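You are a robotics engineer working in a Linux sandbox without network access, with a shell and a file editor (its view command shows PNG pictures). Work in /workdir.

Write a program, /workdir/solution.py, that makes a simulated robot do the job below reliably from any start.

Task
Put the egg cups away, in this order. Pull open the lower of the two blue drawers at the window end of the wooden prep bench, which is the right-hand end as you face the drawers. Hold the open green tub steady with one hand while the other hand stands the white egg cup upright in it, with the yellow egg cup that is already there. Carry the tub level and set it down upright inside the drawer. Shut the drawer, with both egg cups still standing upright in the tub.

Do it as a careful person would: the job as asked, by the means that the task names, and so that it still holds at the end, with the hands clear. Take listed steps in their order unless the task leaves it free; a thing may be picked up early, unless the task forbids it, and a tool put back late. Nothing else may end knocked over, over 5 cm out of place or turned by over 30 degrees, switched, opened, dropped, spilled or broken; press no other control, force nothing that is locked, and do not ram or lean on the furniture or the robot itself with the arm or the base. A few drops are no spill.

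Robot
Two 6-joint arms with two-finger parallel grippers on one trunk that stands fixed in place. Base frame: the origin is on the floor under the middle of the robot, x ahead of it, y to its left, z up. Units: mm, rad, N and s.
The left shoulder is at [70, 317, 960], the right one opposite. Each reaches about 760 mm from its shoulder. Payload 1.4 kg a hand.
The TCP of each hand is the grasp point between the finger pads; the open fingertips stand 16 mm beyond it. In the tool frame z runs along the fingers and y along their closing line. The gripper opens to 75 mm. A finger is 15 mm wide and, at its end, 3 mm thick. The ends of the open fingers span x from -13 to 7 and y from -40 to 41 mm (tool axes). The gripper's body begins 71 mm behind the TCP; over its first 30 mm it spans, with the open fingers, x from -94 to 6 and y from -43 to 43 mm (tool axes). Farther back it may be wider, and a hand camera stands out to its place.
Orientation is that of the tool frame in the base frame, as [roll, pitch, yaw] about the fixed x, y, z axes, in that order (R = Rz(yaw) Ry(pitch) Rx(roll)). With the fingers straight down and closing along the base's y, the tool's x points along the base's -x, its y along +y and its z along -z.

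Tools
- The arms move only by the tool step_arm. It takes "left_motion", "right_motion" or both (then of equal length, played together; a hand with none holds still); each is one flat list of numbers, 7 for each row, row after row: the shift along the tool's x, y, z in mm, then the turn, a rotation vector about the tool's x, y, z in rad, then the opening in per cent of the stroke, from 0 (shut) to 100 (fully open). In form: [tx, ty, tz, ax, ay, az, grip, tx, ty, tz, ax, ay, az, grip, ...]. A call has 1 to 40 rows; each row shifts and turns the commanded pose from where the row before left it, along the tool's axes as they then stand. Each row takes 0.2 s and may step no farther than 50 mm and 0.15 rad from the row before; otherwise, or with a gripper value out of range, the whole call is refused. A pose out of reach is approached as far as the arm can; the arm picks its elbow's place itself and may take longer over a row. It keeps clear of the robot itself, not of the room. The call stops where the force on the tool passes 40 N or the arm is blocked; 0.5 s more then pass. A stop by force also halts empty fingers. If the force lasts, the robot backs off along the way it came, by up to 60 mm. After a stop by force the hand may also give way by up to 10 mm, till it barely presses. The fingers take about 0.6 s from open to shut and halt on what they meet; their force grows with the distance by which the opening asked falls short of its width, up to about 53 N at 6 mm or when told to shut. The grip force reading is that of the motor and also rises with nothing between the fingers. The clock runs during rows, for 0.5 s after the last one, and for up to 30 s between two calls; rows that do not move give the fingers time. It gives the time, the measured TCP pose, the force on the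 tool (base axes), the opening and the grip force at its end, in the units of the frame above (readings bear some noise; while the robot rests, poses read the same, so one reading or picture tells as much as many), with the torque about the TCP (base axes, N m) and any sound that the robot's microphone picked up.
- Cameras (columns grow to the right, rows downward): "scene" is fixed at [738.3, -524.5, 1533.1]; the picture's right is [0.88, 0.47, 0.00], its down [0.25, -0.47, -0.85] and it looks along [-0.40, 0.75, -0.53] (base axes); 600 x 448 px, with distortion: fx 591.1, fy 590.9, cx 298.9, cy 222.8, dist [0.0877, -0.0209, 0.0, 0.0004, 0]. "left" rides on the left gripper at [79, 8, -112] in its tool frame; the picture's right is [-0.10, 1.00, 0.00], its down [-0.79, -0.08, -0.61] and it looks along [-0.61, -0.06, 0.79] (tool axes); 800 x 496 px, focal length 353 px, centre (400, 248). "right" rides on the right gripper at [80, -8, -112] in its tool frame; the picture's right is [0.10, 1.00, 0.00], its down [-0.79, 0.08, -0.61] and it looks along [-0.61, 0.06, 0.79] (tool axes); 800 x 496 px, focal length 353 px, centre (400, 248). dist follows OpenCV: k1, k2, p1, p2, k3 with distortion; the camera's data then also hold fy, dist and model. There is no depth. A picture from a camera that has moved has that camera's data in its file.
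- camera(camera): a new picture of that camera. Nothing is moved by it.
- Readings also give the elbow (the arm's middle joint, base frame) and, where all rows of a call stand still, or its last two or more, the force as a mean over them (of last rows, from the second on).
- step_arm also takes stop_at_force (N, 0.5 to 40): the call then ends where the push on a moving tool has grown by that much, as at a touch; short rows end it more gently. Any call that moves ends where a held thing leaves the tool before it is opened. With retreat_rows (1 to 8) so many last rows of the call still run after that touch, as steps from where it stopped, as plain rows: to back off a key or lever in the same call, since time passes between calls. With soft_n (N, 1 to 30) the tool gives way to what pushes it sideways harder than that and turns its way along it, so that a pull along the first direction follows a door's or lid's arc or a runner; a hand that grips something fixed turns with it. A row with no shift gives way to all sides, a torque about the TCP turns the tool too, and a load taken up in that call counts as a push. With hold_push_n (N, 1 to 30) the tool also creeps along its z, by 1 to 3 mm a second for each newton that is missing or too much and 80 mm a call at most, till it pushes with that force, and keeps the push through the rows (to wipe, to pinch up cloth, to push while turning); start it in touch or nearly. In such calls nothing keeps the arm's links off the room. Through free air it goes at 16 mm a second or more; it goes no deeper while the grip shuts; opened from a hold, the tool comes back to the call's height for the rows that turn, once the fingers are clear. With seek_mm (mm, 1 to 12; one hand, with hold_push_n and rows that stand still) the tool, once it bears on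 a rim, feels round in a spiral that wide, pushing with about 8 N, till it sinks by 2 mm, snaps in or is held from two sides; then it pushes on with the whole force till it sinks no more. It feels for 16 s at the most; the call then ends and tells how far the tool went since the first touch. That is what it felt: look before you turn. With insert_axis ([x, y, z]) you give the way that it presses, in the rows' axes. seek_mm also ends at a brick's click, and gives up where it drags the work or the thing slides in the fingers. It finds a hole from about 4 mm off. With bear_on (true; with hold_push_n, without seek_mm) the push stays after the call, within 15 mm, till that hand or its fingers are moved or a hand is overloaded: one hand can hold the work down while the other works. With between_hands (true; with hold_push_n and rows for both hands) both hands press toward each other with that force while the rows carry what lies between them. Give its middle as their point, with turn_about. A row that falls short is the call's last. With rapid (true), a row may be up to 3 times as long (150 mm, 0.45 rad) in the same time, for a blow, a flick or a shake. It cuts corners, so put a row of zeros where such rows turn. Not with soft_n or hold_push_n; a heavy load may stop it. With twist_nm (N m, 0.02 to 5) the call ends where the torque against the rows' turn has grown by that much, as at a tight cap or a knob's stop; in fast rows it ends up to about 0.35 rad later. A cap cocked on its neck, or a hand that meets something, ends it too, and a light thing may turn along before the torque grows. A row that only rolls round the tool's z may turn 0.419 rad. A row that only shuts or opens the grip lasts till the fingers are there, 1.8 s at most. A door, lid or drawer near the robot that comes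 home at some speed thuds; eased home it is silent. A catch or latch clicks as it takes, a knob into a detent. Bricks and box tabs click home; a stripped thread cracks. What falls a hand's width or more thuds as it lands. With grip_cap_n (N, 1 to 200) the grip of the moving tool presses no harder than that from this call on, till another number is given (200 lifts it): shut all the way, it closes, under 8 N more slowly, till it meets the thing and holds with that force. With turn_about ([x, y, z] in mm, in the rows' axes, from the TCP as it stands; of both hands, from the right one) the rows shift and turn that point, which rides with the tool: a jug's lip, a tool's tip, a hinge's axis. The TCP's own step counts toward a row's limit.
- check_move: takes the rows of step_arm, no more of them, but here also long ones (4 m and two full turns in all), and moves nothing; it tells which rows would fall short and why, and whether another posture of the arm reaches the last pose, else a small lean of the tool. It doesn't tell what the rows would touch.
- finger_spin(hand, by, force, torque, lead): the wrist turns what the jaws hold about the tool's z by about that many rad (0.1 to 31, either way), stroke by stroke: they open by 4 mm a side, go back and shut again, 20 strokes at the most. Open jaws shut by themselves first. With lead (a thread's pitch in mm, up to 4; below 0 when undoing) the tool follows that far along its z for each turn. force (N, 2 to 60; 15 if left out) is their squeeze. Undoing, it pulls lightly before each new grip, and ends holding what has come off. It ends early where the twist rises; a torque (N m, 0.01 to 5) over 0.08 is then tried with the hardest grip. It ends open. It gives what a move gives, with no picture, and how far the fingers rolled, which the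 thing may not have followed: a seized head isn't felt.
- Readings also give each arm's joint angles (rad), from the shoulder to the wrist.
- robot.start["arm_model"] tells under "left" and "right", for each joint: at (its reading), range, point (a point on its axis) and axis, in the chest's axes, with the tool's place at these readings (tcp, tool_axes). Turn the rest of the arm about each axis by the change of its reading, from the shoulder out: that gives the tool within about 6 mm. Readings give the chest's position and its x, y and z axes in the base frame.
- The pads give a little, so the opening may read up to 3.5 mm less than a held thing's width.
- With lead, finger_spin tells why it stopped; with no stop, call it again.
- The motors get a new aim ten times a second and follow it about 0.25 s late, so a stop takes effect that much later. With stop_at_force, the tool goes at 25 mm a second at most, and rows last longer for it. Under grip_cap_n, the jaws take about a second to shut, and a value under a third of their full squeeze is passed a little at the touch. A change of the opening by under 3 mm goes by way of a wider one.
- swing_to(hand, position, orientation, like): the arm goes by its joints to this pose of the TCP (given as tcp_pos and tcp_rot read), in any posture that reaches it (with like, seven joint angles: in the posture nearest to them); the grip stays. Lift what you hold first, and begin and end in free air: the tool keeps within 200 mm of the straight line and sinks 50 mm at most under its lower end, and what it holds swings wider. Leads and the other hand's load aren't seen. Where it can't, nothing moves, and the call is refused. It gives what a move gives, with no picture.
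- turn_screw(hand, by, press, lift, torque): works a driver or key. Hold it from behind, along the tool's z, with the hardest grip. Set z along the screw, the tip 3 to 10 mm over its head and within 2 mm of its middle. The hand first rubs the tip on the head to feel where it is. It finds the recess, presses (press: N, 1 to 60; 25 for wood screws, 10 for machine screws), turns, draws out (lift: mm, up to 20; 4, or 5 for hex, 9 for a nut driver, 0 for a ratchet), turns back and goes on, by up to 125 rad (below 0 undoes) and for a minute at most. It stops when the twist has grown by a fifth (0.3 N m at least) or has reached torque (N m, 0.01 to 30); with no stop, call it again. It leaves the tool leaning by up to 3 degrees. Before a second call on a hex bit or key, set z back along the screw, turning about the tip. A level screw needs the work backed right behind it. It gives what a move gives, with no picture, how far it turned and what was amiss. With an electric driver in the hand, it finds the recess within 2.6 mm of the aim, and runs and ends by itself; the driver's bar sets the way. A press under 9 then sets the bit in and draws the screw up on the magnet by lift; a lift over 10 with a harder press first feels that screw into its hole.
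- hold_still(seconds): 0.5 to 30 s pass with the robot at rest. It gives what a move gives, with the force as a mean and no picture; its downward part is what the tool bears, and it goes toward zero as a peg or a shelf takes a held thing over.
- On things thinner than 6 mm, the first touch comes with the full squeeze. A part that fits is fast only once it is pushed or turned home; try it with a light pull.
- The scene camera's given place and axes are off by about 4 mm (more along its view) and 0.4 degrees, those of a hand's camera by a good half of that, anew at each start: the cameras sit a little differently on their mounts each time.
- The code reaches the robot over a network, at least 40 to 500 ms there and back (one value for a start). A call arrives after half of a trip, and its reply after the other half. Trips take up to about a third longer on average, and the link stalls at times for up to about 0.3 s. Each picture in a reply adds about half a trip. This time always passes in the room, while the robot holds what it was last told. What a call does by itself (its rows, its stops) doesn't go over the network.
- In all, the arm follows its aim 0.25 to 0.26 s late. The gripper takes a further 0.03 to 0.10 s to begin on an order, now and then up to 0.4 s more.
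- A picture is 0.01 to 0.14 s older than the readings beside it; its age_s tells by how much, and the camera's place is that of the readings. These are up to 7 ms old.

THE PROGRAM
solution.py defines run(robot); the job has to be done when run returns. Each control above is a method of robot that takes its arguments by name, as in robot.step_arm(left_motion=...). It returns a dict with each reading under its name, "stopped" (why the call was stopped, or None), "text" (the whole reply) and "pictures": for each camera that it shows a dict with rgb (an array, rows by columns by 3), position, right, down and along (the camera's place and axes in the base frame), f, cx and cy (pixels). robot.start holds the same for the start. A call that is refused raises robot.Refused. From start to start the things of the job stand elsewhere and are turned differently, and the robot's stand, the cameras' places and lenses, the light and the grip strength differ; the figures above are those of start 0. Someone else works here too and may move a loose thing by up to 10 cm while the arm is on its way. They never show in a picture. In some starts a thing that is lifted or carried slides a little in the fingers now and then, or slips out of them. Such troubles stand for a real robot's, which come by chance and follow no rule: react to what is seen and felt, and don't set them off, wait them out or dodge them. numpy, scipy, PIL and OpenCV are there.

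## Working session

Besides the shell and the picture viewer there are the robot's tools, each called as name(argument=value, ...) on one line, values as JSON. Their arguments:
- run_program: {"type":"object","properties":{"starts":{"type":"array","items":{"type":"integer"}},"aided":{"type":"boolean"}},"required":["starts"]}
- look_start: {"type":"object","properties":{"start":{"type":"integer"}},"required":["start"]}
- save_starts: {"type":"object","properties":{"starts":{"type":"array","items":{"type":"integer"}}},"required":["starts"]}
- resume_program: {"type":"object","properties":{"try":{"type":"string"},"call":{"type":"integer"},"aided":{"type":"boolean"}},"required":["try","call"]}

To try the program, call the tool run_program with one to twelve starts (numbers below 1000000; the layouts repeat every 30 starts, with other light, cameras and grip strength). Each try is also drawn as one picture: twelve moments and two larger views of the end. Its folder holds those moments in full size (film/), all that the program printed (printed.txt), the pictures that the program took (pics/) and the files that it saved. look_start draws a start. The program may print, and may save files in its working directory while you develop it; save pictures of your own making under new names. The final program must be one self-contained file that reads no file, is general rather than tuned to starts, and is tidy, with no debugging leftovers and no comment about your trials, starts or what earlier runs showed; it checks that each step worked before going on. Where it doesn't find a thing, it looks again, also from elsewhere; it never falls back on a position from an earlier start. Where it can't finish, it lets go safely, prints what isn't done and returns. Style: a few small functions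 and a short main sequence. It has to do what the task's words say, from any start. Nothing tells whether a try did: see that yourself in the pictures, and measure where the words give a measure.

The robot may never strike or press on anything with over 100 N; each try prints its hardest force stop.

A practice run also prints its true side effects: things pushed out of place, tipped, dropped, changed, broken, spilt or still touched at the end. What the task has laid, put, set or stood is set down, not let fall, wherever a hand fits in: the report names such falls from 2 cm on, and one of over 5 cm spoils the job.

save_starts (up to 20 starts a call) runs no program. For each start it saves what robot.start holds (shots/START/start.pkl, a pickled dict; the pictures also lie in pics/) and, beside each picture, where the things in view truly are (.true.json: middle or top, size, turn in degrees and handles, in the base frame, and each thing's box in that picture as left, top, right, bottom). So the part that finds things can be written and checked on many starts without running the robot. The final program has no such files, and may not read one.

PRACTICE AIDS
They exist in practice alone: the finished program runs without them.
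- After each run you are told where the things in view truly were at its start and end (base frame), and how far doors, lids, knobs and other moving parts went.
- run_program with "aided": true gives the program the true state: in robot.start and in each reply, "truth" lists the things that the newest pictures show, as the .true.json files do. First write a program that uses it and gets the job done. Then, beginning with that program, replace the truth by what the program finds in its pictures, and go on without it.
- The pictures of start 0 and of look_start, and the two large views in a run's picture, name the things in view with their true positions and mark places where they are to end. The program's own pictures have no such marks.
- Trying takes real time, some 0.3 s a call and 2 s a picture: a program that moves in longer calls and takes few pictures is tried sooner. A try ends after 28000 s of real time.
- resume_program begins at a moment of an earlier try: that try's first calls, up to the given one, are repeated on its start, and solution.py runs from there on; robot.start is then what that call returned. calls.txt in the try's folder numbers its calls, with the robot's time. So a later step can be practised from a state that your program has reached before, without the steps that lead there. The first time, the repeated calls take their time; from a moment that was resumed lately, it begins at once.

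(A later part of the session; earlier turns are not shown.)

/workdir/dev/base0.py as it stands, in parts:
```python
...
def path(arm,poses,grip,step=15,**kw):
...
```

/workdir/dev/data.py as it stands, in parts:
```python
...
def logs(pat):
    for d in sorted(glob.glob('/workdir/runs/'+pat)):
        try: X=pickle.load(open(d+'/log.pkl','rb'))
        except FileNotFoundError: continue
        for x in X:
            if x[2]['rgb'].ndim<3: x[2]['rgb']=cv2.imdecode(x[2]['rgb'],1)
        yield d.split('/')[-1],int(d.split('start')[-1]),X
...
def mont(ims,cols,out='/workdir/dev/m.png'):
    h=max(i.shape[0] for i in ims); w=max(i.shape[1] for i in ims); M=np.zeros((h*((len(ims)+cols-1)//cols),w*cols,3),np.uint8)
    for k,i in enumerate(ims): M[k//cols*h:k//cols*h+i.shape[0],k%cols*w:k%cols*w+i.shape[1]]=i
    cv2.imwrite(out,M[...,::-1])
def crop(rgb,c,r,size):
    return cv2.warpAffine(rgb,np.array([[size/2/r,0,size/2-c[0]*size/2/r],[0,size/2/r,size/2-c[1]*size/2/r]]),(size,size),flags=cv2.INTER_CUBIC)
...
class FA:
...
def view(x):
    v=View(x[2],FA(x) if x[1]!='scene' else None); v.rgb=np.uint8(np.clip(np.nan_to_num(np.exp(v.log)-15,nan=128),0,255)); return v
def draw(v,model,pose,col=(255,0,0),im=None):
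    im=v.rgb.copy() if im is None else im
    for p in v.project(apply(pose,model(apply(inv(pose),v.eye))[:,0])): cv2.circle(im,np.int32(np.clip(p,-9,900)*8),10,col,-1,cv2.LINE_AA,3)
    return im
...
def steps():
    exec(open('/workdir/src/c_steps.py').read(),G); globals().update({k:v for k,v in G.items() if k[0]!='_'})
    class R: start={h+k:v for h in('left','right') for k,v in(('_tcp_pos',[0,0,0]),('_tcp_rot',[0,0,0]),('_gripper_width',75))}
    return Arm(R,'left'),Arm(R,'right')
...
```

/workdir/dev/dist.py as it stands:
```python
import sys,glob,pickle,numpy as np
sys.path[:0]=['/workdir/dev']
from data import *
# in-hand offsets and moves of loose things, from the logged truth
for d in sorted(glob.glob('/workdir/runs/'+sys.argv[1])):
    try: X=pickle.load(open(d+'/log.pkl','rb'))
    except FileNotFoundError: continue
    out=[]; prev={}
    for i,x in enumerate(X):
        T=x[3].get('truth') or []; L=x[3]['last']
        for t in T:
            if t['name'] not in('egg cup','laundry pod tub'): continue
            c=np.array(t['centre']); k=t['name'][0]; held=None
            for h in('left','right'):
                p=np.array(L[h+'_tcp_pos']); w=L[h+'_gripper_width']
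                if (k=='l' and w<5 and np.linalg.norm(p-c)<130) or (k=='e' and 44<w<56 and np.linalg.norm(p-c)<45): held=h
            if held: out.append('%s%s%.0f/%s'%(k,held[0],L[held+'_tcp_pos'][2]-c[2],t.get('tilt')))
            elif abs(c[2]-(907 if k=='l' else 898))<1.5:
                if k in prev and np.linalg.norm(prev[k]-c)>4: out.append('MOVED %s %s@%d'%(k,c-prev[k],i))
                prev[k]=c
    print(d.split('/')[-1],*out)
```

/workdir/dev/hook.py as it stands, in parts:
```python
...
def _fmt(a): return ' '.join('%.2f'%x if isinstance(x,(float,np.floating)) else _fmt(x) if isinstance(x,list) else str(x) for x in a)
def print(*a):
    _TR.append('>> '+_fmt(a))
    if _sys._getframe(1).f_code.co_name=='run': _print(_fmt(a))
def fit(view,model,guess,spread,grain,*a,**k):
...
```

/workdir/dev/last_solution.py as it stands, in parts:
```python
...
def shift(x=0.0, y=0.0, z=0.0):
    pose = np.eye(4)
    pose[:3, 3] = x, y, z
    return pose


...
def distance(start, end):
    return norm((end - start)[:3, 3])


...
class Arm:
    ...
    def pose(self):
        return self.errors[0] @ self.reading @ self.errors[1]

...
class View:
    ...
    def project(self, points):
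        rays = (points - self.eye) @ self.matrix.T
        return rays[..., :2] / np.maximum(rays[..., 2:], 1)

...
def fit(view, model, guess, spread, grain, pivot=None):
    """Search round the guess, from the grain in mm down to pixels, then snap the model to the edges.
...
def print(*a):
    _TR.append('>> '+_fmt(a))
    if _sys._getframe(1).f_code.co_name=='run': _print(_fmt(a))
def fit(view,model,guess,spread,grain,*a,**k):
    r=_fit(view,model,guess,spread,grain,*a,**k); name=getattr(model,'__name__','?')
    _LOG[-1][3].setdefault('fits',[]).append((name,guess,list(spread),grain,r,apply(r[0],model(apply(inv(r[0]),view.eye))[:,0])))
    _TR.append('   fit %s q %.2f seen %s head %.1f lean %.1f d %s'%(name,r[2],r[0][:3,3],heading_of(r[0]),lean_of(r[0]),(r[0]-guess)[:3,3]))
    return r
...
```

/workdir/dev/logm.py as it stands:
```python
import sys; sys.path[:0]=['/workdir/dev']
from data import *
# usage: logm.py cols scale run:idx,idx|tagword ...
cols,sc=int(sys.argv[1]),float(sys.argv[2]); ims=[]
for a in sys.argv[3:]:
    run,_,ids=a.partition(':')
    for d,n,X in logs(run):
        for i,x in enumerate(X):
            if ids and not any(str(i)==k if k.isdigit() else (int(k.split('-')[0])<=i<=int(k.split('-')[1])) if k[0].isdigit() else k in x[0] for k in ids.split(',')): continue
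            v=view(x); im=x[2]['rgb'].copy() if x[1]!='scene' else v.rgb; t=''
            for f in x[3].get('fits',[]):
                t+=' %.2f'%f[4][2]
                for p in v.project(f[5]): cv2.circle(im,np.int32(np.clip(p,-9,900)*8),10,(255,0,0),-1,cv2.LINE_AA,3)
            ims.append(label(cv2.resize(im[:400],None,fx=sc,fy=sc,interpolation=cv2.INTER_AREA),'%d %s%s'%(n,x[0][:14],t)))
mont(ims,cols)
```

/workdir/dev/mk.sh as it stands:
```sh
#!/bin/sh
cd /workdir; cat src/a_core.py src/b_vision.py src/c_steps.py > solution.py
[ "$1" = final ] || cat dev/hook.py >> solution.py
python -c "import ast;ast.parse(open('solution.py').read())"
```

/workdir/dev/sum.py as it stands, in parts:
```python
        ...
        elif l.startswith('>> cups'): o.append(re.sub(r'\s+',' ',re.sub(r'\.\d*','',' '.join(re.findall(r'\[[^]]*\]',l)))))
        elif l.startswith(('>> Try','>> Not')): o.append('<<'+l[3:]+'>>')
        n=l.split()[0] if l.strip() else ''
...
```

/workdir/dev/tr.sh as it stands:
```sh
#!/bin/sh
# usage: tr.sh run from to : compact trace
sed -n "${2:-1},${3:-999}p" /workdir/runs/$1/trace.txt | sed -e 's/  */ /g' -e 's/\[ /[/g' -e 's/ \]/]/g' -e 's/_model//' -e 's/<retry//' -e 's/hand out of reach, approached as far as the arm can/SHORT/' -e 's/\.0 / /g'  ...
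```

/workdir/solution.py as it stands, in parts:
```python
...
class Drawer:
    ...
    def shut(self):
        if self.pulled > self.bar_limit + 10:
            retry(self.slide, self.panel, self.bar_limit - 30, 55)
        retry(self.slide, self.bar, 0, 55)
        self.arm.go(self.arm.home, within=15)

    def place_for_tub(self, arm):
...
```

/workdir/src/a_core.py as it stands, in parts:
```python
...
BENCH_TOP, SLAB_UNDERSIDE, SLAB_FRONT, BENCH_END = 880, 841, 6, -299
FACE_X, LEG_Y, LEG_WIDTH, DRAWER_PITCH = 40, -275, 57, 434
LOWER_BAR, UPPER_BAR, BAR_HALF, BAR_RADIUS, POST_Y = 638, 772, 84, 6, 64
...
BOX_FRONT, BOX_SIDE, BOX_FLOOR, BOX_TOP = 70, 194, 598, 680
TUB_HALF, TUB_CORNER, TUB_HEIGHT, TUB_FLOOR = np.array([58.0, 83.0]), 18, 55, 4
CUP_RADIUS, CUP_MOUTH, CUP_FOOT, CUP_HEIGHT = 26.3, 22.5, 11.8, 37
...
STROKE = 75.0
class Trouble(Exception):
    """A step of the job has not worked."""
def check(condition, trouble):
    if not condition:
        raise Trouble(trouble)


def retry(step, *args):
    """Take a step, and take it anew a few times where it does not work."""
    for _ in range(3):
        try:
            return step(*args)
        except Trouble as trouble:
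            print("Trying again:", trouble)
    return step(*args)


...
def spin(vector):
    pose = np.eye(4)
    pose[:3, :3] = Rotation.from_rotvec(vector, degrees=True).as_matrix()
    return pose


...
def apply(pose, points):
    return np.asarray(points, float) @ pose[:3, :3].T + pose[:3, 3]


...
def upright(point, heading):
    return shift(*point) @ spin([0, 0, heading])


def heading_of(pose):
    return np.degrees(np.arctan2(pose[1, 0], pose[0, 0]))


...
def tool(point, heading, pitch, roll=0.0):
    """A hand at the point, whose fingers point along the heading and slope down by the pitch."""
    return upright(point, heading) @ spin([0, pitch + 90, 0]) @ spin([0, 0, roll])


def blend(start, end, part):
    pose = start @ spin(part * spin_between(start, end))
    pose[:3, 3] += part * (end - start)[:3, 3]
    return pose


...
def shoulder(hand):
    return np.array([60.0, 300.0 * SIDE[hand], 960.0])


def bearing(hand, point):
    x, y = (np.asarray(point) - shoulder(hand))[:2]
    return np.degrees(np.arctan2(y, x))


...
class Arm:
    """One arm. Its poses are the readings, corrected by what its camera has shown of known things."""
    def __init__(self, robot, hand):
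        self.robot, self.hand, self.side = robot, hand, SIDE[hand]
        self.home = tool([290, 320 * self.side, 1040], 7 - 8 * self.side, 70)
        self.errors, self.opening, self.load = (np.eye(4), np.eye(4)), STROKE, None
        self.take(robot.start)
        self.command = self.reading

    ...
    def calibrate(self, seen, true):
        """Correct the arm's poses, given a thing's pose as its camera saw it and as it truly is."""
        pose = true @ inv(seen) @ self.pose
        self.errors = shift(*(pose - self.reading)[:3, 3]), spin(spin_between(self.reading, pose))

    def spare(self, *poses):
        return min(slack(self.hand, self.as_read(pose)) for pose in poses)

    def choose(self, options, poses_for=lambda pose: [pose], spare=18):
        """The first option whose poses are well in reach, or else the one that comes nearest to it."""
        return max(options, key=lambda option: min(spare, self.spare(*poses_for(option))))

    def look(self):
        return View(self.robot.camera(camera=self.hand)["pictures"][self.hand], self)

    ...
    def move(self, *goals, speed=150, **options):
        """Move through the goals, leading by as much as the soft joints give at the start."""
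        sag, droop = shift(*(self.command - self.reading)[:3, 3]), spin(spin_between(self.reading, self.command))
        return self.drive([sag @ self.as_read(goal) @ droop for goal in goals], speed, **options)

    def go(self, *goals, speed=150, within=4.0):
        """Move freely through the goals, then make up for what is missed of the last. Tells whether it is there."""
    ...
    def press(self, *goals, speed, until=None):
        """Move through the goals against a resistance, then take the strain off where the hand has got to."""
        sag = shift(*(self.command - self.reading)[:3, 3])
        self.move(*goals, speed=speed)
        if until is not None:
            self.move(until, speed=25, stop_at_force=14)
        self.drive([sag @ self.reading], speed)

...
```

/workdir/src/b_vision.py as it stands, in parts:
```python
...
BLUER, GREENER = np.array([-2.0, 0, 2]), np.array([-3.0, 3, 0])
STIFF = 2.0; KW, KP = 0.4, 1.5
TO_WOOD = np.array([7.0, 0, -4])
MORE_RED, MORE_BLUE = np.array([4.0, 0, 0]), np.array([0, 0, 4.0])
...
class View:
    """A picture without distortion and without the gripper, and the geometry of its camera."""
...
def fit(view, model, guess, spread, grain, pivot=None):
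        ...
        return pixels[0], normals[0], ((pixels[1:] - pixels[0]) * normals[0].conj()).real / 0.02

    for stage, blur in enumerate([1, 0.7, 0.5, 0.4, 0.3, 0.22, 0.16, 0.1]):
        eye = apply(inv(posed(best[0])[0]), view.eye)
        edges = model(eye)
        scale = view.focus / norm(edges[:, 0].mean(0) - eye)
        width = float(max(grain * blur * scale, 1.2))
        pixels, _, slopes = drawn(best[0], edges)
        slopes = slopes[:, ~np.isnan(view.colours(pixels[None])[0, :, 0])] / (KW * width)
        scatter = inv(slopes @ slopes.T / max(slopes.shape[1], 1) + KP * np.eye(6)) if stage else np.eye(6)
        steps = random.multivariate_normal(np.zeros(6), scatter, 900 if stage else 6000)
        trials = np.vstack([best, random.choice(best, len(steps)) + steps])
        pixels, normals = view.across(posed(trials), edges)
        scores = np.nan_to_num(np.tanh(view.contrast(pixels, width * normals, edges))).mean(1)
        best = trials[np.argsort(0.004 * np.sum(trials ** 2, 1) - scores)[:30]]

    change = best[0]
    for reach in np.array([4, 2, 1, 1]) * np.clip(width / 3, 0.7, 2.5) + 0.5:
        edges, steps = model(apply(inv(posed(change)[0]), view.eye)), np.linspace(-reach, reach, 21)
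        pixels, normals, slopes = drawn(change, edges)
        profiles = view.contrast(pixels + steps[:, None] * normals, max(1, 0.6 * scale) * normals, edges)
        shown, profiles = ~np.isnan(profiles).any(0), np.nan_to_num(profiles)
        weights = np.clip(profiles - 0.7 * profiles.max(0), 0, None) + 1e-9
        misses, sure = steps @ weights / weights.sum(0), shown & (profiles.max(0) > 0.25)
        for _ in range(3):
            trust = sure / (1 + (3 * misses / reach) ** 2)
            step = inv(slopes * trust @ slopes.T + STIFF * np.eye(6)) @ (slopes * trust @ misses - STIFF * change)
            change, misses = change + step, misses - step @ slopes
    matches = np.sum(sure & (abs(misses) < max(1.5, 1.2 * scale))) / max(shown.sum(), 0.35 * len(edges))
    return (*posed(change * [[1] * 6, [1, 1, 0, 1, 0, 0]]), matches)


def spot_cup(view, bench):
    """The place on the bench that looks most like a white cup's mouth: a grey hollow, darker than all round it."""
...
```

```bash
cd /workdir && sed -i "s/L=x\[3\]\['last'\]/L=x[3].get('last')\n        if not L: continue/" dev/dist.py && python dev/dist.py '0*' | cut -c1-260
```

```text
004_start3
006_start3
007_start3
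008_start30
008_start31
008_start35
008_start37
008_start39
008_start41
008_start44
008_start49
008_start51
008_start52
008_start56
008_start59
009_start3 lr17/6 lr18/6 lr18/6 lr18/6 lr17/6 el16/1 lr18/6 el15/0 lr17/6 el15/3 lr18/6 lr18/6 lr18/6 lr11/4
010_start0
010_start1
010_start10 lr19/2 lr19/2 lr18/3 lr18/3 lr18/3 lr18/3 lr18/3 el34/1 lr17/3 el34/1 lr17/3 el34/1 lr18/3 el34/2 lr18/3 el34/2 lr18/3 lr20/2 lr20/2 lr22/2
010_start7 lr17/2 lr19/1 lr18/2 lr17/2 lr17/2 lr18/2 lr18/2 el26/0 lr17/2 el26/0 lr17/2 el26/1 lr18/2 el25/3 lr18/2 el25/4 lr18/2 lr19/1 lr19/1 lr20/1
011_start0 ll15/1 ll16/1 ll17/0 ll18/0 ll17/0 lr26/0 lr18/6 lr18/6 lr18/6 lr18/6 lr18/6 lr19/6 el24/0 lr19/6 el24/0 lr19/6 el23/1 lr19/6 el22/8 lr19/6 el22/9 lr19/6 lr19/6 lr19/6 lr27/4
011_start1 lr8/1 lr9/2 lr9/1 lr9/1 lr9/1 lr9/1 lr10/1 el13/1 lr10/1 el13/1 lr10/1 el13/1 lr10/1 el13/2 lr9/1 el13/2 lr9/1 lr9/1 lr10/1 lr13/3
011_start14
011_start2 lr9/1 lr10/1 lr12/1 lr12/1 lr12/1 lr12/1 lr12/1 el9/0 lr12/1 el9/0 lr12/1 el8/3 lr12/1 el8/2 lr12/1 el9/2 lr12/1 lr12/1 lr13/1 lr13/4
013_start11 ll6/0 ll8/1 ll9/1 ll9/1 ll8/1 lr11/1 lr9/0 lr9/0 lr9/0 lr10/0 lr10/0 el9/1 lr10/0 el9/1 lr10/0 el9/1 lr10/0 el9/2 lr10/0 el9/1 lr10/0 lr11/1 lr11/1 lr14/1
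013_start14 ll7/0 ll9/1 ll9/1 ll9/1 ll9/1 lr13/1 lr14/1 lr14/1 lr14/1 lr14/1 lr15/1 el9/1 lr15/1 el9/1 lr15/1 el9/1 lr15/1 el9/2 lr15/1 el10/2 lr15/1 lr15/1 lr15/1 lr19/0
013_start20 lr12/0 lr13/1 lr11/1 lr12/1 lr12/1 lr12/1 lr12/1 lr12/1 lr12/1 lr12/1 lr12/1 lr12/1 lr12/1 lr12/1 lr12/1
013_start29 lr14/0 lr32/1 lr32/2 lr33/2 lr33/2 MOVED e [ -6. -56.   0.]@12 lr33/2 lr33/2 el5/1 lr33/2 el5/1 lr33/2 el3/0 lr33/2 el3/1 lr33/2 el4/1 lr33/2 lr34/2 lr34/2 lr31/2
013_start4 lr14/0 lr15/0 lr13/1 lr13/1 lr13/1 lr13/1 lr13/1 lr13/1 lr14/1 lr14/1 lr14/1 lr14/1 lr14/1 lr13/1 lr13/1
013_start43 ll18/1 ll19/1 ll20/2 ll19/2 ll20/2 lr23/2 lr19/4 lr20/4 lr20/4 lr20/4 lr19/4 el23/0 lr19/4 el23/0 lr19/4 el19/3 lr19/4 el18/6 lr19/4 el18/7 lr19/4 lr20/3 lr20/3 lr28/2
013_start5 ll1/0 ll2/1 ll1/1 ll2/1 ll2/1 lr18/1 lr12/4 lr12/4 lr11/4 lr12/4 lr12/4 el5/0 lr12/4 el5/0 lr12/4 el2/1 lr12/4 el5/5 lr12/4 el5/6 lr12/4 lr14/3 lr13/3 lr20/2
013_start9 lr12/0 lr13/0 lr12/1 lr12/1 lr12/1 lr12/1 lr12/1 lr12/1 lr12/1 lr12/1 lr12/1 lr12/1 lr12/1 lr12/1 lr12/1 lr12/1 lr12/1 el22/1 lr12/1 el22/1 lr12/1 el20/0 lr12/1 el21/1 lr12/1 el20/1 lr12/1 lr14/1 lr14/1 lr13/2
```

```bash
cd /workdir && cat > dev/z21.py <<'E'
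import sys; sys.path[:0]=['/workdir/dev']
from data import *
for d,n,X in logs('013*'):
    o=[]
    for i,x in enumerate(X):
        if 'track' not in x[0]: continue
        v=view(x); g=x[3]['fits'][0][1]; p=FA(x).pose[:3,3]
        r=fit(v,tub_model,g,[6,6,12,1.5,.5,.5],12,p); r2=fit(v,tub_model,shift(z=15)@g,[6,6,12,1.5,.5,.5],12,p)
        o.append('%d: %.2f %s /%.0f'%(i,r[2],(inv(g)@r[0])[:3,3].round().astype(int),distance(r[0],r2[0])))
    print(n,*o,sep=' | ')
E
time python dev/z21.py | sed -e 's/  */ /g' -e 's/\[ /[/g'
```

```text
11 | 7: 0.80 [-1 -3 1] /2 | 8: 0.85 [-2 -2 1] /0 | 9: 0.88 [-2 1 1] /0 | 12: 0.70 [2 1 0] /0 | 13: 0.59 [2 2 0] /0 | 19: 0.61 [3 0 1] /0 | 24: 0.58 [3 -1 -2] /3 | 25: 0.61 [3 4 0] /1
14 | 7: 0.81 [1 -3 1] /1 | 8: 0.85 [1 -5 1] /3 | 9: 0.88 [0 -3 2] /0 | 12: 0.90 [1 -3 0] /0 | 13: 0.93 [-1 -2 1] /0 | 19: 0.91 [0 -3 2] /0 | 24: 0.93 [0 -4 1] /0 | 25: 0.93 [0 3 1] /1
20 | 7: 0.93 [0 -1 0] /3 | 8: 0.88 [0 2 0] /3 | 9: 0.83 [-1 -1 1] /0
29 | 7: 0.95 [0 2 4] /1 | 8: 0.96 [4 3 -14] /5 | 9: 0.94 [-5 -2 -14] /13 | 15: 0.85 [-3 3 -15] /9 | 20: 0.47 [7 0 -15] /2 | 21: 0.64 [3 -2 -14] /5
4 | 7: 0.87 [-1 0 0] /0 | 8: 0.89 [-1 1 0] /1 | 9: 0.84 [-3 3 0] /2
43 | 7: 0.83 [0 -3 0] /0 | 8: 0.86 [-1 -4 1] /2 | 9: 0.89 [-1 0 1] /0 | 12: 0.64 [2 2 0] /0 | 13: 0.63 [3 1 0] /0 | 19: 0.63 [3 0 -1] /0 | 24: 0.62 [2 -1 -2] /0 | 25: 0.58 [-5 7 -1] /1
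5 | 7: 0.90 [0 -2 1] /1 | 8: 0.91 [-1 -2 1] /0 | 9: 0.90 [0 2 1] /4 | 12: 0.86 [-1 3 3] /0 | 13: 0.86 [-3 3 4] /0 | 19: 0.86 [-2 2 5] /0 | 24: 0.91 [-1 -1 3] /0 | 25: 0.89 [-3 7 4] /0
9 | 7: 0.86 [0 4 0] /2 | 8: 0.89 [0 6 1] /1 | 9: 0.85 [-1 5 1] /0 | 25: 0.86 [0 5 1] /0 | 30: 0.79 [0 1 -2] /0 | 31: 0.92 [1 1 0] /0
real	0m44.451s
user	0m49.740s
sys	0m2.548s
```

```bash
cd /workdir && cat > dev/z22.py <<'E'
import sys; sys.path[:0]=['/workdir/dev']
from data import *
rng=np.random.default_rng(1)
for d,n,X in logs('01*'):
    last=None
    for x in X:
        if 'fetch_cup' not in x[0] or x[1]!='left' or x[3]['last']['left_gripper_width']<70: continue
        F=x[3].get('fits')
        v=view(x)
        if F:
            last=F[0][4][1]; continue
        if last is None: continue
        el=np.degrees(np.arcsin((v.eye[2]-917)/norm(v.eye-last[:3,3]-[0,0,37])))
        r=fit(v,cup_model,last,[12,12,6,1,1,1],7); qs=[]
        for k in range(3):
            g=shift(*rng.normal(0,8,2),rng.normal(0,4))@last; rr=fit(v,cup_model,g,[12,12,6,1,1,1],7); qs.append('%.2f/%.0f'%(rr[2],distance(rr[0],r[0])))
        fs=[]
        for k in range(4):
            a=rng.uniform(0,6.28); g=shift(70*np.cos(a),70*np.sin(a),0)@last; rr=fit(v,cup_model,g,[12,12,6,1,1,1],7); fs.append('%.2f/%.0f'%(rr[2],distance(rr[0],r[0])))
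        print(d[:3],n,x[0][:2],'el%.0f q %.2f'%(el,r[2]),(r[0]-last)[:3,3],*qs,'|',*fs)
E
time python dev/z22.py
```

```text
010 10 15 el3 q 0.75 [-3.2  1.8  1.1] 0.75/0 0.75/0 0.75/0 | 0.60/74 0.43/56 0.42/68 0.41/81
010 7 14 el13 q 0.86 [ 2.7 -0.3 -0.5] 0.86/0 0.87/2 0.86/0 | 0.69/7 0.59/67 0.59/67 0.43/84
011 0 18 el13 q 0.80 [-1.7 -2.2  1.9] 0.79/1 0.81/0 0.80/0 | 0.51/34 0.40/52 0.37/90 0.51/40
011 1 14 el13 q 0.79 [-0.8  0.3 -0.1] 0.81/0 0.79/0 0.79/0 | 0.59/53 0.07/69 0.54/37 0.40/92
011 2 13 el10 q 0.90 [ 3.3 -2.2 -1.6] 0.90/0 0.90/0 0.90/0 | 0.88/1 0.28/72 0.58/40 0.39/85
013 11 17 el12 q 0.92 [ 2.5  0.9 -0.4] 0.92/0 0.91/0 0.91/0 | 0.58/48 0.90/1 0.94/1 0.56/5
013 14 17 el11 q 0.54 [30.8  8.2  9.8] 0.51/17 0.58/1 0.62/1 | 0.39/104 0.45/112 0.44/82 0.50/23
013 20 12 el15 q 0.76 [ 1.8 -1.9  8.6] 0.77/0 0.77/0 0.76/0 | 0.58/58 0.47/67 0.00/70 0.76/1
013 20 13 el32 q 0.88 [6.3 4.7 6.4] 0.90/3 0.88/2 0.88/0 | 0.00/77 0.90/4 0.41/38 0.88/10
013 20 15 el15 q 0.76 [ 1.7 -3.6  8.5] 0.76/0 0.76/1 0.76/0 | 0.47/59 0.23/74 0.24/70 0.27/63
013 20 16 el32 q 0.88 [6.1 6.2 6.8] 0.88/0 0.88/2 0.88/0 | 0.90/9 0.87/8 0.88/1 0.88/4
013 20 18 el15 q 0.74 [ 1.9 -3.2  8.7] 0.74/0 0.74/0 0.74/0 | 0.44/60 0.48/78 0.76/1 0.45/57
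013 20 19 el32 q 0.88 [5.9 5.6 6.7] 0.88/1 0.88/1 0.88/2 | 0.41/38 0.86/52 0.88/1 0.87/50
013 20 21 el15 q 0.76 [ 0.9 -2.8  8.8] 0.76/0 0.77/0 0.76/0 | 0.28/64 0.76/0 0.56/59 0.44/57
013 29 13 el0 q 0.78 [-1.7 -0.8  0.8] 0.77/2 0.77/2 0.78/1 | 0.46/73 0.62/61 0.48/21 0.57/77
013 43 17 el12 q 0.78 [-4.1  2.3  3.5] 0.78/0 0.78/0 0.78/0 | 0.63/19 0.49/108 0.26/73 0.51/110
013 5 17 el11 q 0.90 [ 1.3  3.9 -2.8] 0.90/0 0.90/0 0.90/0 | 0.66/23 0.90/2 0.28/75 0.44/41
013 9 12 el35 q 0.66 [ 0.2 -1.5  0.3] 0.66/0 0.66/1 0.66/1 | 0.33/29 0.56/36 0.56/36 0.00/69
013 9 13 el41 q 0.78 [ 2.7 -3.   0.1] 0.79/0 0.79/1 0.78/0 | 0.55/12 0.52/17 0.77/4 0.74/7
013 9 14 el40 q 0.87 [ 3.3 -5.3 -0.6] 0.87/3 0.87/0 0.87/2 | 0.24/100 0.00/76 0.46/34 0.39/107
013 9 15 el37 q 0.77 [-0.   1.3 -0.6] 0.78/1 0.79/3 0.77/1 | 0.35/34 0.36/32 0.59/16 0.76/7
013 9 17 el35 q 0.67 [ 1.3 -1.3 -0.1] 0.70/2 0.72/2 0.68/1 | 0.54/37 0.00/68 0.00/68 0.52/36
013 9 18 el42 q 0.76 [ 3.2 -0.8  0. ] 0.76/0 0.76/3 0.78/2 | 0.00/69 0.80/7 0.74/1 0.45/17
013 9 19 el40 q 0.82 [ 4.7 -3.2 -0.9] 0.82/6 0.82/0 0.82/1 | 0.43/39 0.47/27 0.47/18 0.37/36
013 9 20 el37 q 0.82 [ 0.7  3.4 -0.2] 0.80/2 0.81/1 0.81/1 | 0.34/32 0.68/18 0.00/73 0.61/23
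013 9 23 el12 q 0.68 [ 2.3  2.4 -1.1] 0.68/0 0.67/0 0.68/0 | 0.58/48 0.52/39 0.43/61 0.41/83
real	1m10.316s
user	1m11.040s
sys	0m1.437s
```

```bash
cd /workdir && python dev/logm.py 3 0.5 '013_start14:16-18'; sh dev/tr.sh 013_start14 84 96
```

```text
 #58 126.2 l go<fetch_cup [489 545 953] w 74.4 
 #59 [pic 16 left] egg[477, 556, 898] t0 y-39 lau[428, -17, 926] t1 y131 egg[455, -26, 920] t1 y131.0
>> spot [498.1 546.7 880.] 0.73
 fit cup q 0.87 seen [504.4 550.2 882.8] head 0 lean 0.9 d [6.3 3.5 2.8]
>> spare 131.67
 #60 130.4 l go<fetch_cup [483 552 912] w 74.4 
 #61 131.5 l go<fetch_cup [482 552 910] w 74.4 
 #62 132.5 l go<fetch_cup [480 550 907] w 74.4 
 #63 133.6 l go<fetch_cup [480 550 907] w 74.4 
 #64 [pic 17 left] egg[477, 556, 898] t0 y-39 lau[428, -17, 926] t1 y131 egg[455, -26, 921] t1 y131.0
 #65 136.5 l grip<fetch_cup [480 550 907] w 50.1 
 #66 138.9 l go<carry<fetch_cup [446 530 972] w 50.1 
 #67 [pic 18 left] egg[446, 533, 963] t1 y-42 lau[429, -17, 926] t1 y131 egg[456, -26, 921] t1 y131.0
```

View /workdir/dev/m.png

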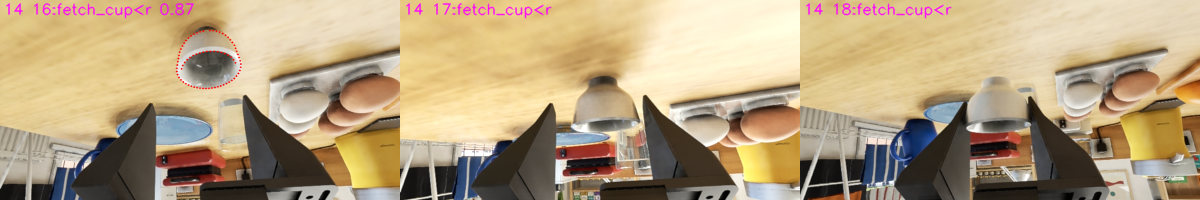

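```bash
cd /workdir && cat > dev/z23.py <<'E'
import sys; sys.path[:0]=['/workdir/dev']
from data import *
for d,n,X in logs('013_start14'):
    last=X[16][3]['fits'][0][4][1]; v=view(X[17])
    r=fit(v,cup_model,last,[12,12,6,1,1,1],7); r2=fit(v,cup_model,last,[4,4,3,1,1,1],4); print(r2[2],(r2[0]-last)[:3,3])
    c=v.project(last[:3,3]+[0,0,20])
    mont([crop(draw(v,cup_model,p),c,130,390) for p in(last,r[0],r2[0])],3)
E
python dev/z23.py
```

```text
0.7692307692307693 [-0.4  3.3 -0.5]
```

View /workdir/dev/m.png

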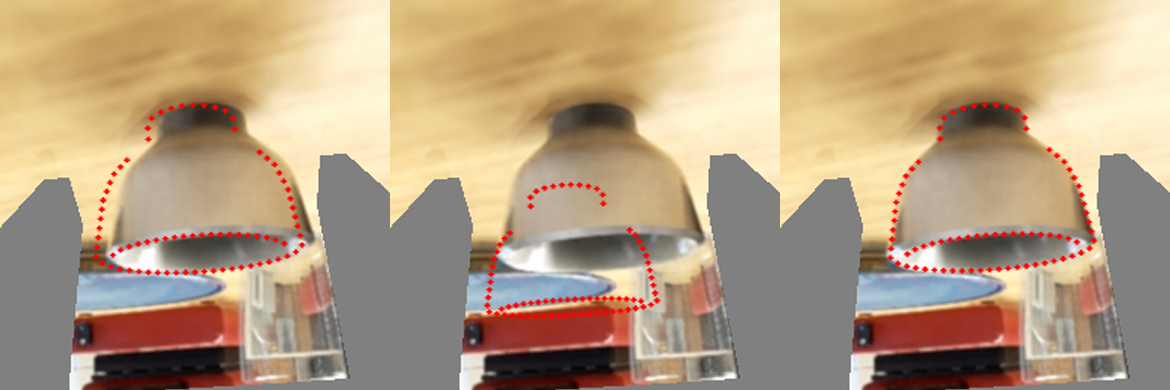

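```bash
cd /workdir && cp src/c_steps.py dev/c_steps_013.py && python - <<'E'
import re
s=open('src/a_core.py').read()
s=s.replace('''        self.errors, self.opening, self.load = (np.eye(4), np.eye(4)), STROKE, None
''','''        self.errors, self.opening = (np.eye(4), np.eye(4)), STROKE
        self.load, self.rest = None, None  # a held thing's pose in the hand, and where it can be set down
''')
s=s.replace('''def retry(step, *args):
    """Take a step, and take it anew a few times where it does not work."""
    for _ in range(3):
        try:
            return step(*args)
        except Trouble as trouble:
            print("Trying again:", trouble)
    return step(*args)
''','''def retry(step, *args, freeing=()):
    """Take a step. Where it does not work, free the hands and take it anew, a few times."""
    for _ in range(4):
        try:
            return step(*args)
        except Trouble as trouble:
            print("Trying again:", trouble)
            for arm in freeing:
                free(arm)
    return step(*args)
''')
open('src/a_core.py','w').write(s)
s=open('src/b_vision.py').read()
s=s.replace("STIFF = 2.0; KW, KP = 0.4, 1.5\n","")
s=s.replace("(KW * width)","(0.4 * width)").replace("KP * np.eye(6)","1.5 * np.eye(6)").replace("STIFF * np.eye(6)","2 * np.eye(6)").replace("STIFF * change","2 * change")
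open('src/b_vision.py','w').write(s)
E
cat > src/c_steps.py <<'E'


# ---------------------------------------------------------------- handling

PULL, PULL_NEEDED, TUB_FLARE, CUP_PINCH = 395, 275, 4.5, 32
YELLOW_PLACE, WHITE_PLACE = shift(0, -25, TUB_FLOOR), shift(0, 41, TUB_FLOOR)
HANDOVER, MEETING = upright([450, 40, 905], 5), upright([450, -10, 905], 40)


def vantage(arm, point, away, heading=None, pitches=range(58, 31, -3)):
    """A pose from which the hand's camera sees the point clear of the fingers, from about so far away."""
    heading = bearing(arm.hand, point) if heading is None else heading
    return arm.choose([tool(point, heading, pitch) @ shift(0.34 * far - 79, -8 * arm.side, 112 - 0.94 * far)
                       for far in range(away, away + 130, 25) for pitch in pitches])


def take_up(arm, thing, force, widths):
    """Shut the jaws on a thing that stands at the given pose."""
    load = inv(arm.pose) @ thing
    check(widths[0] < arm.grip(0, force) < widths[1], f"the {arm.hand} hand has missed its grip")
    arm.load, arm.rest = load, thing


def carry(arm, *poses, speed=90, within=6):
    """Take the held thing through the poses."""
    arm.go(*[pose @ inv(arm.load) for pose in poses], speed=speed, within=within)
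    check(arm.width > 1, f"what the {arm.hand} hand held has slipped out")


def set_down(arm, place, press):
    """Lower the held thing till its place bears it, let go, and rise clear of it."""
    carry(arm, shift(z=50) @ place, shift(z=12) @ place, speed=55, within=3)
    arm.press(place @ shift(-0.4 * press, 0, -press) @ inv(arm.load), speed=28)
    print("down", (inv(place) @ arm.pose @ arm.load)[:3, 3])
    arm.grip(max(24, arm.width + 9))
    arm.load = None
    arm.move(shift(z=50) @ arm.pose @ shift(z=-10), speed=55)


def free(arm):
    """Set down what the hand holds, and bring the hand home."""
    if arm.load is not None and arm.width > 1:
        above = shift(z=max(arm.rest[2, 3], BENCH_TOP) + 50 - arm.rest[2, 3]) @ arm.rest
        carry(arm, above)
        set_down(arm, arm.rest, 8)
    elif arm.opening == 0:
        arm.grip(30 if arm.width < 20 else STROKE)
    arm.load = None
    arm.go(shift(z=max(0, 1000 - arm.pose[2, 3])) @ arm.pose @ shift(z=-20), arm.home, within=15)


# ---------------------------------------------------------------- the drawer

def find_bench(arms):
    for turn in 0, 20, -20:
        for arm in arms:
            arm.go(shift(z=0 if turn else 110) @ arm.pose, shift(x=abs(turn)) @ arm.home @ spin([0, 0, turn]), within=15)
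        fits = [fit(arm.look(), bench_model, upright([520, 80, 0], 15), [70, 220, 7, 22, 2.5, 2.5], 40) for arm in arms]
        (_, first, _), (_, second, _) = fits
        if min(matches for *_, matches in fits) > 0.6 and distance(first, second) < 110:
            bench = blend(first, second, 0.5)
            for arm, (seen, *_) in zip(arms, fits):
                arm.calibrate(seen, bench)
            return bench
    raise Trouble("the bench's drawers were not found")


def with_rise(grip):
    return [shift(x=0.15 * rise, z=rise) @ grip for rise in (0, 50, 100)]


class Drawer:
    """The lower drawer at the bench's right-hand end, worked by the nearer arm."""

    def __init__(self, arms, bench):
        self.arm = min(arms, key=lambda arm: norm(bench[:3, 3] - shoulder(arm.hand)))
        self.bench, self.pulled, self.bar_limit, self.errors, self.lost = bench, 0, PULL, self.arm.errors, False

    def grip_at(self, point, pitches):
        grips = [self.bench @ tool(point, 0, pitch, 90 * self.arm.side) for pitch in pitches]
        return self.arm.choose(grips, with_rise, spare=32)

    def bar(self, pulled):
        return self.grip_at([-pulled, 0, LOWER_BAR], range(42, int(np.clip(43 + pulled / 3, 43, 95)), 2))

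    def panel(self, pulled):
        return self.grip_at([(FACE_X + BOX_FRONT) / 2 - pulled, -45, BOX_TOP + 2], range(86, 97, 2))

    def route(self, grip):
        """The way down to a grip: from the front while the drawer is nearly shut, else from above."""
        if self.pulled < 150:
            return self.bench @ tool([-170, 0, 900], 0, 65, 63 * self.arm.side), grip @ shift(z=-120)
        return shift(x=50, z=270) @ grip, with_rise(grip)[-1]

    def sight(self):
        """Correct the arm's poses by the look of the bench's front, and see how far the handle is out."""
        view = self.arm.look()
        seen, _, matches = fit(view, bench_model, self.bench, [14, 14, 8, 3, 3, 3], 14)
        check(matches > 0.45, "the bench's front is not where it should be")
        self.arm.calibrate(seen, self.bench)
        self.errors = self.arm.errors
        if self.lost:
            bar, _, matches = fit(view, bar_model, seen @ shift(-self.pulled), [30, 30, 0.5, 0.3, 0.1, 0.1], 6)
            check(matches > 0.5, "the drawer's handle was not found")
            self.pulled, self.lost = -(inv(seen) @ bar)[0, 3], False
            print("handle out", self.pulled)

    def measure(self):
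        """See how far the drawer's front is out."""
        seen, _, matches = fit(self.arm.look(), panel_model, self.bench @ shift(-self.pulled), [50, 8, 5, 1, 1.5, 1.5], 18)
        check(matches > 0.5, "the drawer's front was not found")
        self.pulled, self.lost = -(inv(self.bench) @ seen)[0, 3], False

    def take_hold(self, hold):
        arm = self.arm
        arm.errors, arm.opening = self.errors, 38 if hold == self.bar else 62
        arm.move(*self.route(hold(self.pulled)))
        if self.pulled < 150:
            self.sight()
        elif self.lost:
            self.measure()
        grip = hold(self.pulled)
        arm.go(grip @ shift(z=-45), speed=80)
        if self.pulled < 150:
            self.sight()
        self.lost = True
        check(arm.go(grip, speed=60) and 6 < arm.grip(0) < 36, "the hand missed the drawer")

    def slide(self, hold, goal, speed):
        """Take hold, slide the drawer towards the goal as far as the arm reaches, let go and draw back."""
        arm = self.arm
        try:
            self.take_hold(hold)
            start, path = arm.pose, [hold(pulled) for pulled in np.linspace(self.pulled, goal, 28)[1:]]
            path = itertools.takewhile(lambda pose: arm.spare(*with_rise(pose)) > 4, path)
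            arm.press(*path, speed=speed, until=None if goal else hold(-35))
            self.pulled -= (arm.pose - start)[:3, 3] @ self.bench[:3, 0]
            print("pulled", self.pulled, arm.width)
            check(arm.width > 6, "the drawer slipped from the fingers")
            self.lost = False
        finally:
            arm.grip(37 if hold == self.bar else 56)
            arm.move(*self.route(arm.pose)[:None if self.pulled >= 150 else 0:-1])

    def open(self):
        retry(self.slide, self.bar, PULL, 80)
        self.bar_limit = self.pulled
        if self.pulled < PULL - 70:
            retry(self.slide, self.panel, PULL, 60)
        self.arm.go(self.arm.home, within=15)
        check(self.pulled > PULL_NEEDED, "the drawer is not open far enough")

    def push_home(self):
        self.slide(self.bar, 0, 55)
        self.lost = True
        self.sight()
        check(self.pulled < 7, "the drawer is still ajar")

    def shut(self):
        if self.pulled > self.bar_limit + 10:
            retry(self.slide, self.panel, self.bar_limit - 30, 55)
        retry(self.push_home)
        self.arm.go(self.route(self.arm.pose)[0], self.arm.home, within=15)

    def place_for_tub(self, arm):
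        """Where the tub goes: with room for the hand in front of it and behind it, and in the arm's reach."""
        backs = np.linspace((self.pulled - 196) / 2, max(self.pulled - 240, 48), 6)
        return arm.choose([self.bench @ shift(-back, -25, BOX_FLOOR) for back in backs], lambda tub: [wall_grip(arm, tub, 38)])


# ---------------------------------------------------------------- the tub

def wall_grip(arm, tub, pitch):
    """A pinch on the end wall at the arm's side, as deep as the pitch of the fingers allows."""
    wall = shift(0, (TUB_HALF[1] - 1) * arm.side, np.interp(pitch, (36, 44), (38, 28)))
    return tub @ wall @ spin([-TUB_FLARE * arm.side, 0, 0]) @ tool([0, 0, 0], 0, pitch)


def see_tub(view, guess, spread, grain):
    seen, level, matches = fit(view, tub_model, guess, spread, grain)
    check(matches > 0.6, "the tub is not where it should be")
    return seen, level


def find_tub(robot, arm, bench):
    guess, spread = bench @ shift(120, 0, BENCH_TOP), [80, 110, 3, 12, 0.5, 0.5]
    _, tub, matches = fit(View(robot.camera(camera="scene")["pictures"]["scene"]), tub_model, guess, spread, 14)
    if matches > 0.6:
        return tub
    arm.go(vantage(arm, guess[:3, 3], 420), within=15)
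    view = arm.look()
    arm.go(arm.home, within=15)
    return see_tub(view, guess, spread, 14)[1]


def pinch_tub(arm, tub, stow, held=False):
    """Look at the tub from near by, and pinch the end wall on the arm's side."""
    arm.opening = 30
    arm.go(vantage(arm, apply(tub, [0, 55 * arm.side, 40]), 250, heading_of(tub)), within=10)
    seen, level = see_tub(arm.look(), tub, [40, 40, 8, 8, 3, 3], 16)
    tub = tub if held else level
    arm.calibrate(seen, tub)
    pitch = arm.choose(range(50, 35, -2), lambda p: [wall_grip(arm, pose, p) for pose in (shift(z=35) @ tub, *stow)])
    grip = wall_grip(arm, tub, pitch)
    arm.go(shift(z=44) @ grip @ shift(z=-25))
    arm.calibrate(see_tub(arm.look(), tub, [7, 7, 6, 2.5, 2, 2], 9)[0], tub)
    arm.go(shift(z=8) @ grip @ shift(z=-25), grip, speed=50, within=3)
    take_up(arm, tub, 200, (1, 6))
    print("pitch", pitch, "width", arm.width)


def follow_tub(arm):
    """See how far the tub has slid down in the fingers, and allow for that."""
    held = arm.pose @ arm.load
    seen, _, matches = fit(arm.look(), tub_model, held, [6, 6, 12, 1.5, 0.5, 0.5], 12, arm.pose[:3, 3])
    slid = (held - seen)[2, 3] if matches > 0.45 else 0
    print("slid", slid)
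    if slid > 6:
        arm.load = arm.load @ shift(z=-slid)
    return slid


def fetch_tub(robot, left, right, bench, stow):
    """Bring the tub, in the right hand, to where both hands reach it. The left hands it over if need be."""
    tub = find_tub(robot, left, bench)
    arm = max((right, left), key=lambda arm: min(0, arm.spare(wall_grip(arm, tub, 36))))
    pinch_tub(arm, tub, [stow] if arm is right else [])
    lifted = shift(z=25) @ arm.rest
    carry(arm, lifted)
    check(follow_tub(arm) < 9, "the tub has slid in the fingers")
    if arm is left:
        carry(left, lifted @ shift(x=-150), HANDOVER)
        follow_tub(left)
        pinch_tub(right, left.pose @ left.load, [stow], held=True)
        left.grip(30)
        left.load, right.rest, lifted = None, stow, right.pose @ right.load
        left.move(shift(z=8) @ left.pose @ shift(z=-30), shift(z=55) @ left.pose @ shift(z=-70), speed=70)
        left.go(left.home, within=15)
    carry(right, lifted @ shift(x=-60), MEETING)


def check_cups(arm, tub, **how):
    """Look into the tub, from further off if need be, for two cups that stand upright."""
    for away in 260, 330:
        arm.go(vantage(arm, apply(tub, [0, 0, 40]), away, **how), within=10)
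        view = arm.look()
        seen = fit(view, tub_model, tub, [18, 18, 12, 4, 3, 3], 14)[0]
        fits = [fit(view, cup_in_tub_model, seen @ place, [12, 12, 1, 1, 0.01, 0.01], 7) for place in (YELLOW_PLACE, WHITE_PLACE)]
        print("cups", [[(inv(seen) @ cup)[:3, 3], matches] for cup, _, matches in fits])
        if min(matches for *_, matches in fits) > 0.65 and distance(fits[0][0], fits[1][0]) > 1.5 * CUP_RADIUS:
            return
    raise Trouble("two upright egg cups are not seen in the tub")


def stow_tub(arm, stow, bench):
    clear = shift(*min(0, -95 - (inv(bench) @ stow)[0, 3]) * bench[:3, 0]) @ stow
    carry(arm, clear @ shift(-15, 0, MEETING[2, 3] - BOX_FLOOR), clear @ shift(z=110), stow @ shift(z=50), within=15)
    follow_tub(arm)
    set_down(arm, stow, 10)
    arm.move(shift(z=50) @ clear @ inv(stow) @ arm.pose, speed=70)
    check_cups(arm, stow, heading=heading_of(stow), pitches=range(73, 31, -3))
    arm.go(shift(z=120) @ arm.pose, arm.home, within=15)


# ---------------------------------------------------------------- the white cup

def see_cup(view, guess):
    fits = [fit(view, cup_model, guess, [spread, spread, 5, 1, 1, 1], 3 + spread / 4) for spread in (6, 18)]
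    return max(fits, key=lambda found: found[2])


def find_cup(arm, bench):
    for place in (110, 240), (110, 60), (110, 420), (240, 200), (130, -100):
        arm.go(vantage(arm, apply(bench, [*place, BENCH_TOP + CUP_HEIGHT]), 350, pitches=range(58, 45, -3)), within=15)
        view = arm.look()
        spot, likeness = spot_cup(view, bench)
        _, cup, matches = see_cup(view, spot)
        print("spot", cup[:3, 3], likeness)
        if likeness > 0.15 and matches > 0.6:
            return cup
    raise Trouble("the white egg cup was not found")


def cup_grip(arm, cup):
    """A grip across the cup's bowl. For a far cup it is flatter, and nearer to the fingertips."""
    point = apply(cup, [0, 0, CUP_PINCH])
    grips = [tool(point, bearing(arm.hand, point), pitch) @ shift(z=4 * min(pitch - 36, 0)) for pitch in range(50, 29, -1)]
    return arm.choose(grips, lambda grip: [grip, shift(z=25) @ grip], spare=14)


def fetch_cup(arm, bench):
    arm.opening = STROKE
    cup = find_cup(arm, bench)
    for near in False, True:
        arm.go(shift(z=12) @ cup_grip(arm, cup) @ shift(z=-35) if near else
               vantage(arm, apply(cup, [0, 0, CUP_HEIGHT]), 210, pitches=range(58, 45, -3)), within=8)
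        seen, cup, matches = see_cup(arm.look(), cup)
        check(matches > 0.6, "the white egg cup is not where it was")
        arm.calibrate(seen, cup)
    grip = cup_grip(arm, cup)
    print("spare", arm.spare(grip), np.degrees(np.arcsin(-grip[2, 2])))
    arm.go(shift(z=12) @ grip @ shift(z=-35), grip, speed=50, within=2.5)
    take_up(arm, upright(cup[:3, 3], bearing(arm.hand, cup[:3, 3])), 25, (42, 58))
    carry(arm, shift(z=25) @ arm.rest, arm.rest @ shift(x=-40, z=70))
    if distance(grip, cup @ shift(z=CUP_PINCH)) > 10:
        arm.rest = shift(*-min(70, (inv(bench) @ cup)[0, 3] - 45) * bench[:3, 0]) @ arm.rest
        raise Trouble("the far egg cup is held by the fingertips alone, and is set down nearer")
    arm.look()


def stand_cup(left, right, bench):
    """The left hand stands the white cup in the tub, which the right holds still."""
    fetch_cup(left, bench)
    follow_tub(right)
    tub = right.pose @ right.load
    place = tub @ WHITE_PLACE @ spin([0, 0, bearing("left", tub[:3, 3]) - heading_of(tub)])
    for offset, spread in (shift(-100, 0, 115), [18, 18, 12, 4, 3, 3]), (shift(0, 0, 58), [8, 8, 6, 2.5, 2, 2]):
        carry(left, place @ offset)
        left.calibrate(see_tub(left.look(), tub, spread, spread[0])[0], tub)
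    set_down(left, place, 5)
    check_cups(left, tub)
    left.go(left.home, within=15)


# ---------------------------------------------------------------- the job

def run(robot):
    arms = left, right = Arm(robot, "left"), Arm(robot, "right")
    undone = ["opening the drawer", "standing the egg cup in the tub", "stowing the tub", "shutting the drawer"]
    try:
        bench = find_bench(arms)
        drawer = Drawer(arms, bench)
        drawer.open()
        undone.pop(0)
        stow = drawer.place_for_tub(right)
        retry(fetch_tub, robot, left, right, bench, stow, freeing=(right, left))
        retry(stand_cup, left, right, bench, freeing=[left])
        undone.pop(0)
        if drawer.arm is right:
            right.errors = drawer.errors
        stow_tub(right, stow, bench)
        undone.pop(0)
        drawer.shut()
    except (Trouble, robot.Refused) as trouble:
        print(f"Stopped: {trouble}. Not done: {', '.join(undone)}.")
        for arm in arms:
            free(arm)
E
python - <<'E'
s=open('/workdir/src/c_steps.py').read()
s=s.replace('''            arm.move(*self.route(arm.pose)[:None if self.pulled >= 150 else 0:-1])
''','''            arm.move(*self.route(arm.pose)[::-1][:1 if self.pulled < 150 else 2])
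''')
open('/workdir/src/c_steps.py','w').write(s)
s=open('/workdir/dev/hook.py').read()
s=s.replace("if _sys._getframe(1).f_code.co_name=='run': _print(_fmt(a))","if _sys._getframe(1).f_code.co_name in('run','retry'): _print(_fmt(a))")
open('/workdir/dev/hook.py','w').write(s)
s=open('/workdir/dev/sum.py').read()
s=s.replace("""        elif l.startswith(('>> Try','>> Not'))""","""        elif l.startswith('>> slid'): o.append('S'+l.split()[2].split('.')[0])
        elif l.startswith('>> handle'): o.append('H'+l.split()[3])
        elif l.startswith('>> spare'): o.append('p'+l.split()[3][:2])
        elif l.startswith(('>> Try','>> Not','>> Stop'))""")
open('/workdir/dev/sum.py','w').write(s)
E
sh dev/mk.sh; wc solution.py
```

```text
  795  4696 38333 solution.py
```

```bash
cd /workdir && python - <<'E'
s=open('/workdir/src/c_steps.py').read()
s=s.replace('''            check(arm.width > 6, "the drawer slipped from the fingers")
            self.lost = False
        finally:
            arm.grip(37 if hold == self.bar else 56)
            arm.move(*self.route(arm.pose)[::-1][:1 if self.pulled < 150 else 2])
''','''            check(arm.width > 6, "the drawer slipped from the fingers")
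            self.lost = self.pulled < 150
        finally:
            arm.grip(37 if hold == self.bar else 56)
            high, near = self.route(arm.pose)
            arm.move(near)
            if self.pulled < 150:
                self.sight()
            arm.move(high)
        check(goal or self.pulled < 7, "the drawer is still ajar")
''')
s=s.replace('''    def push_home(self):
        self.slide(self.bar, 0, 55)
        self.lost = True
        self.sight()
        check(self.pulled < 7, "the drawer is still ajar")

''','')
s=s.replace('''        retry(self.push_home)
        self.arm.go(self.route(self.arm.pose)[0], self.arm.home, within=15)
''','''        retry(self.slide, self.bar, 0, 55)
        self.arm.go(self.arm.home, within=15)
''')
open('/workdir/src/c_steps.py','w').write(s)
E
sh dev/mk.sh
```

```text
(no output)
```

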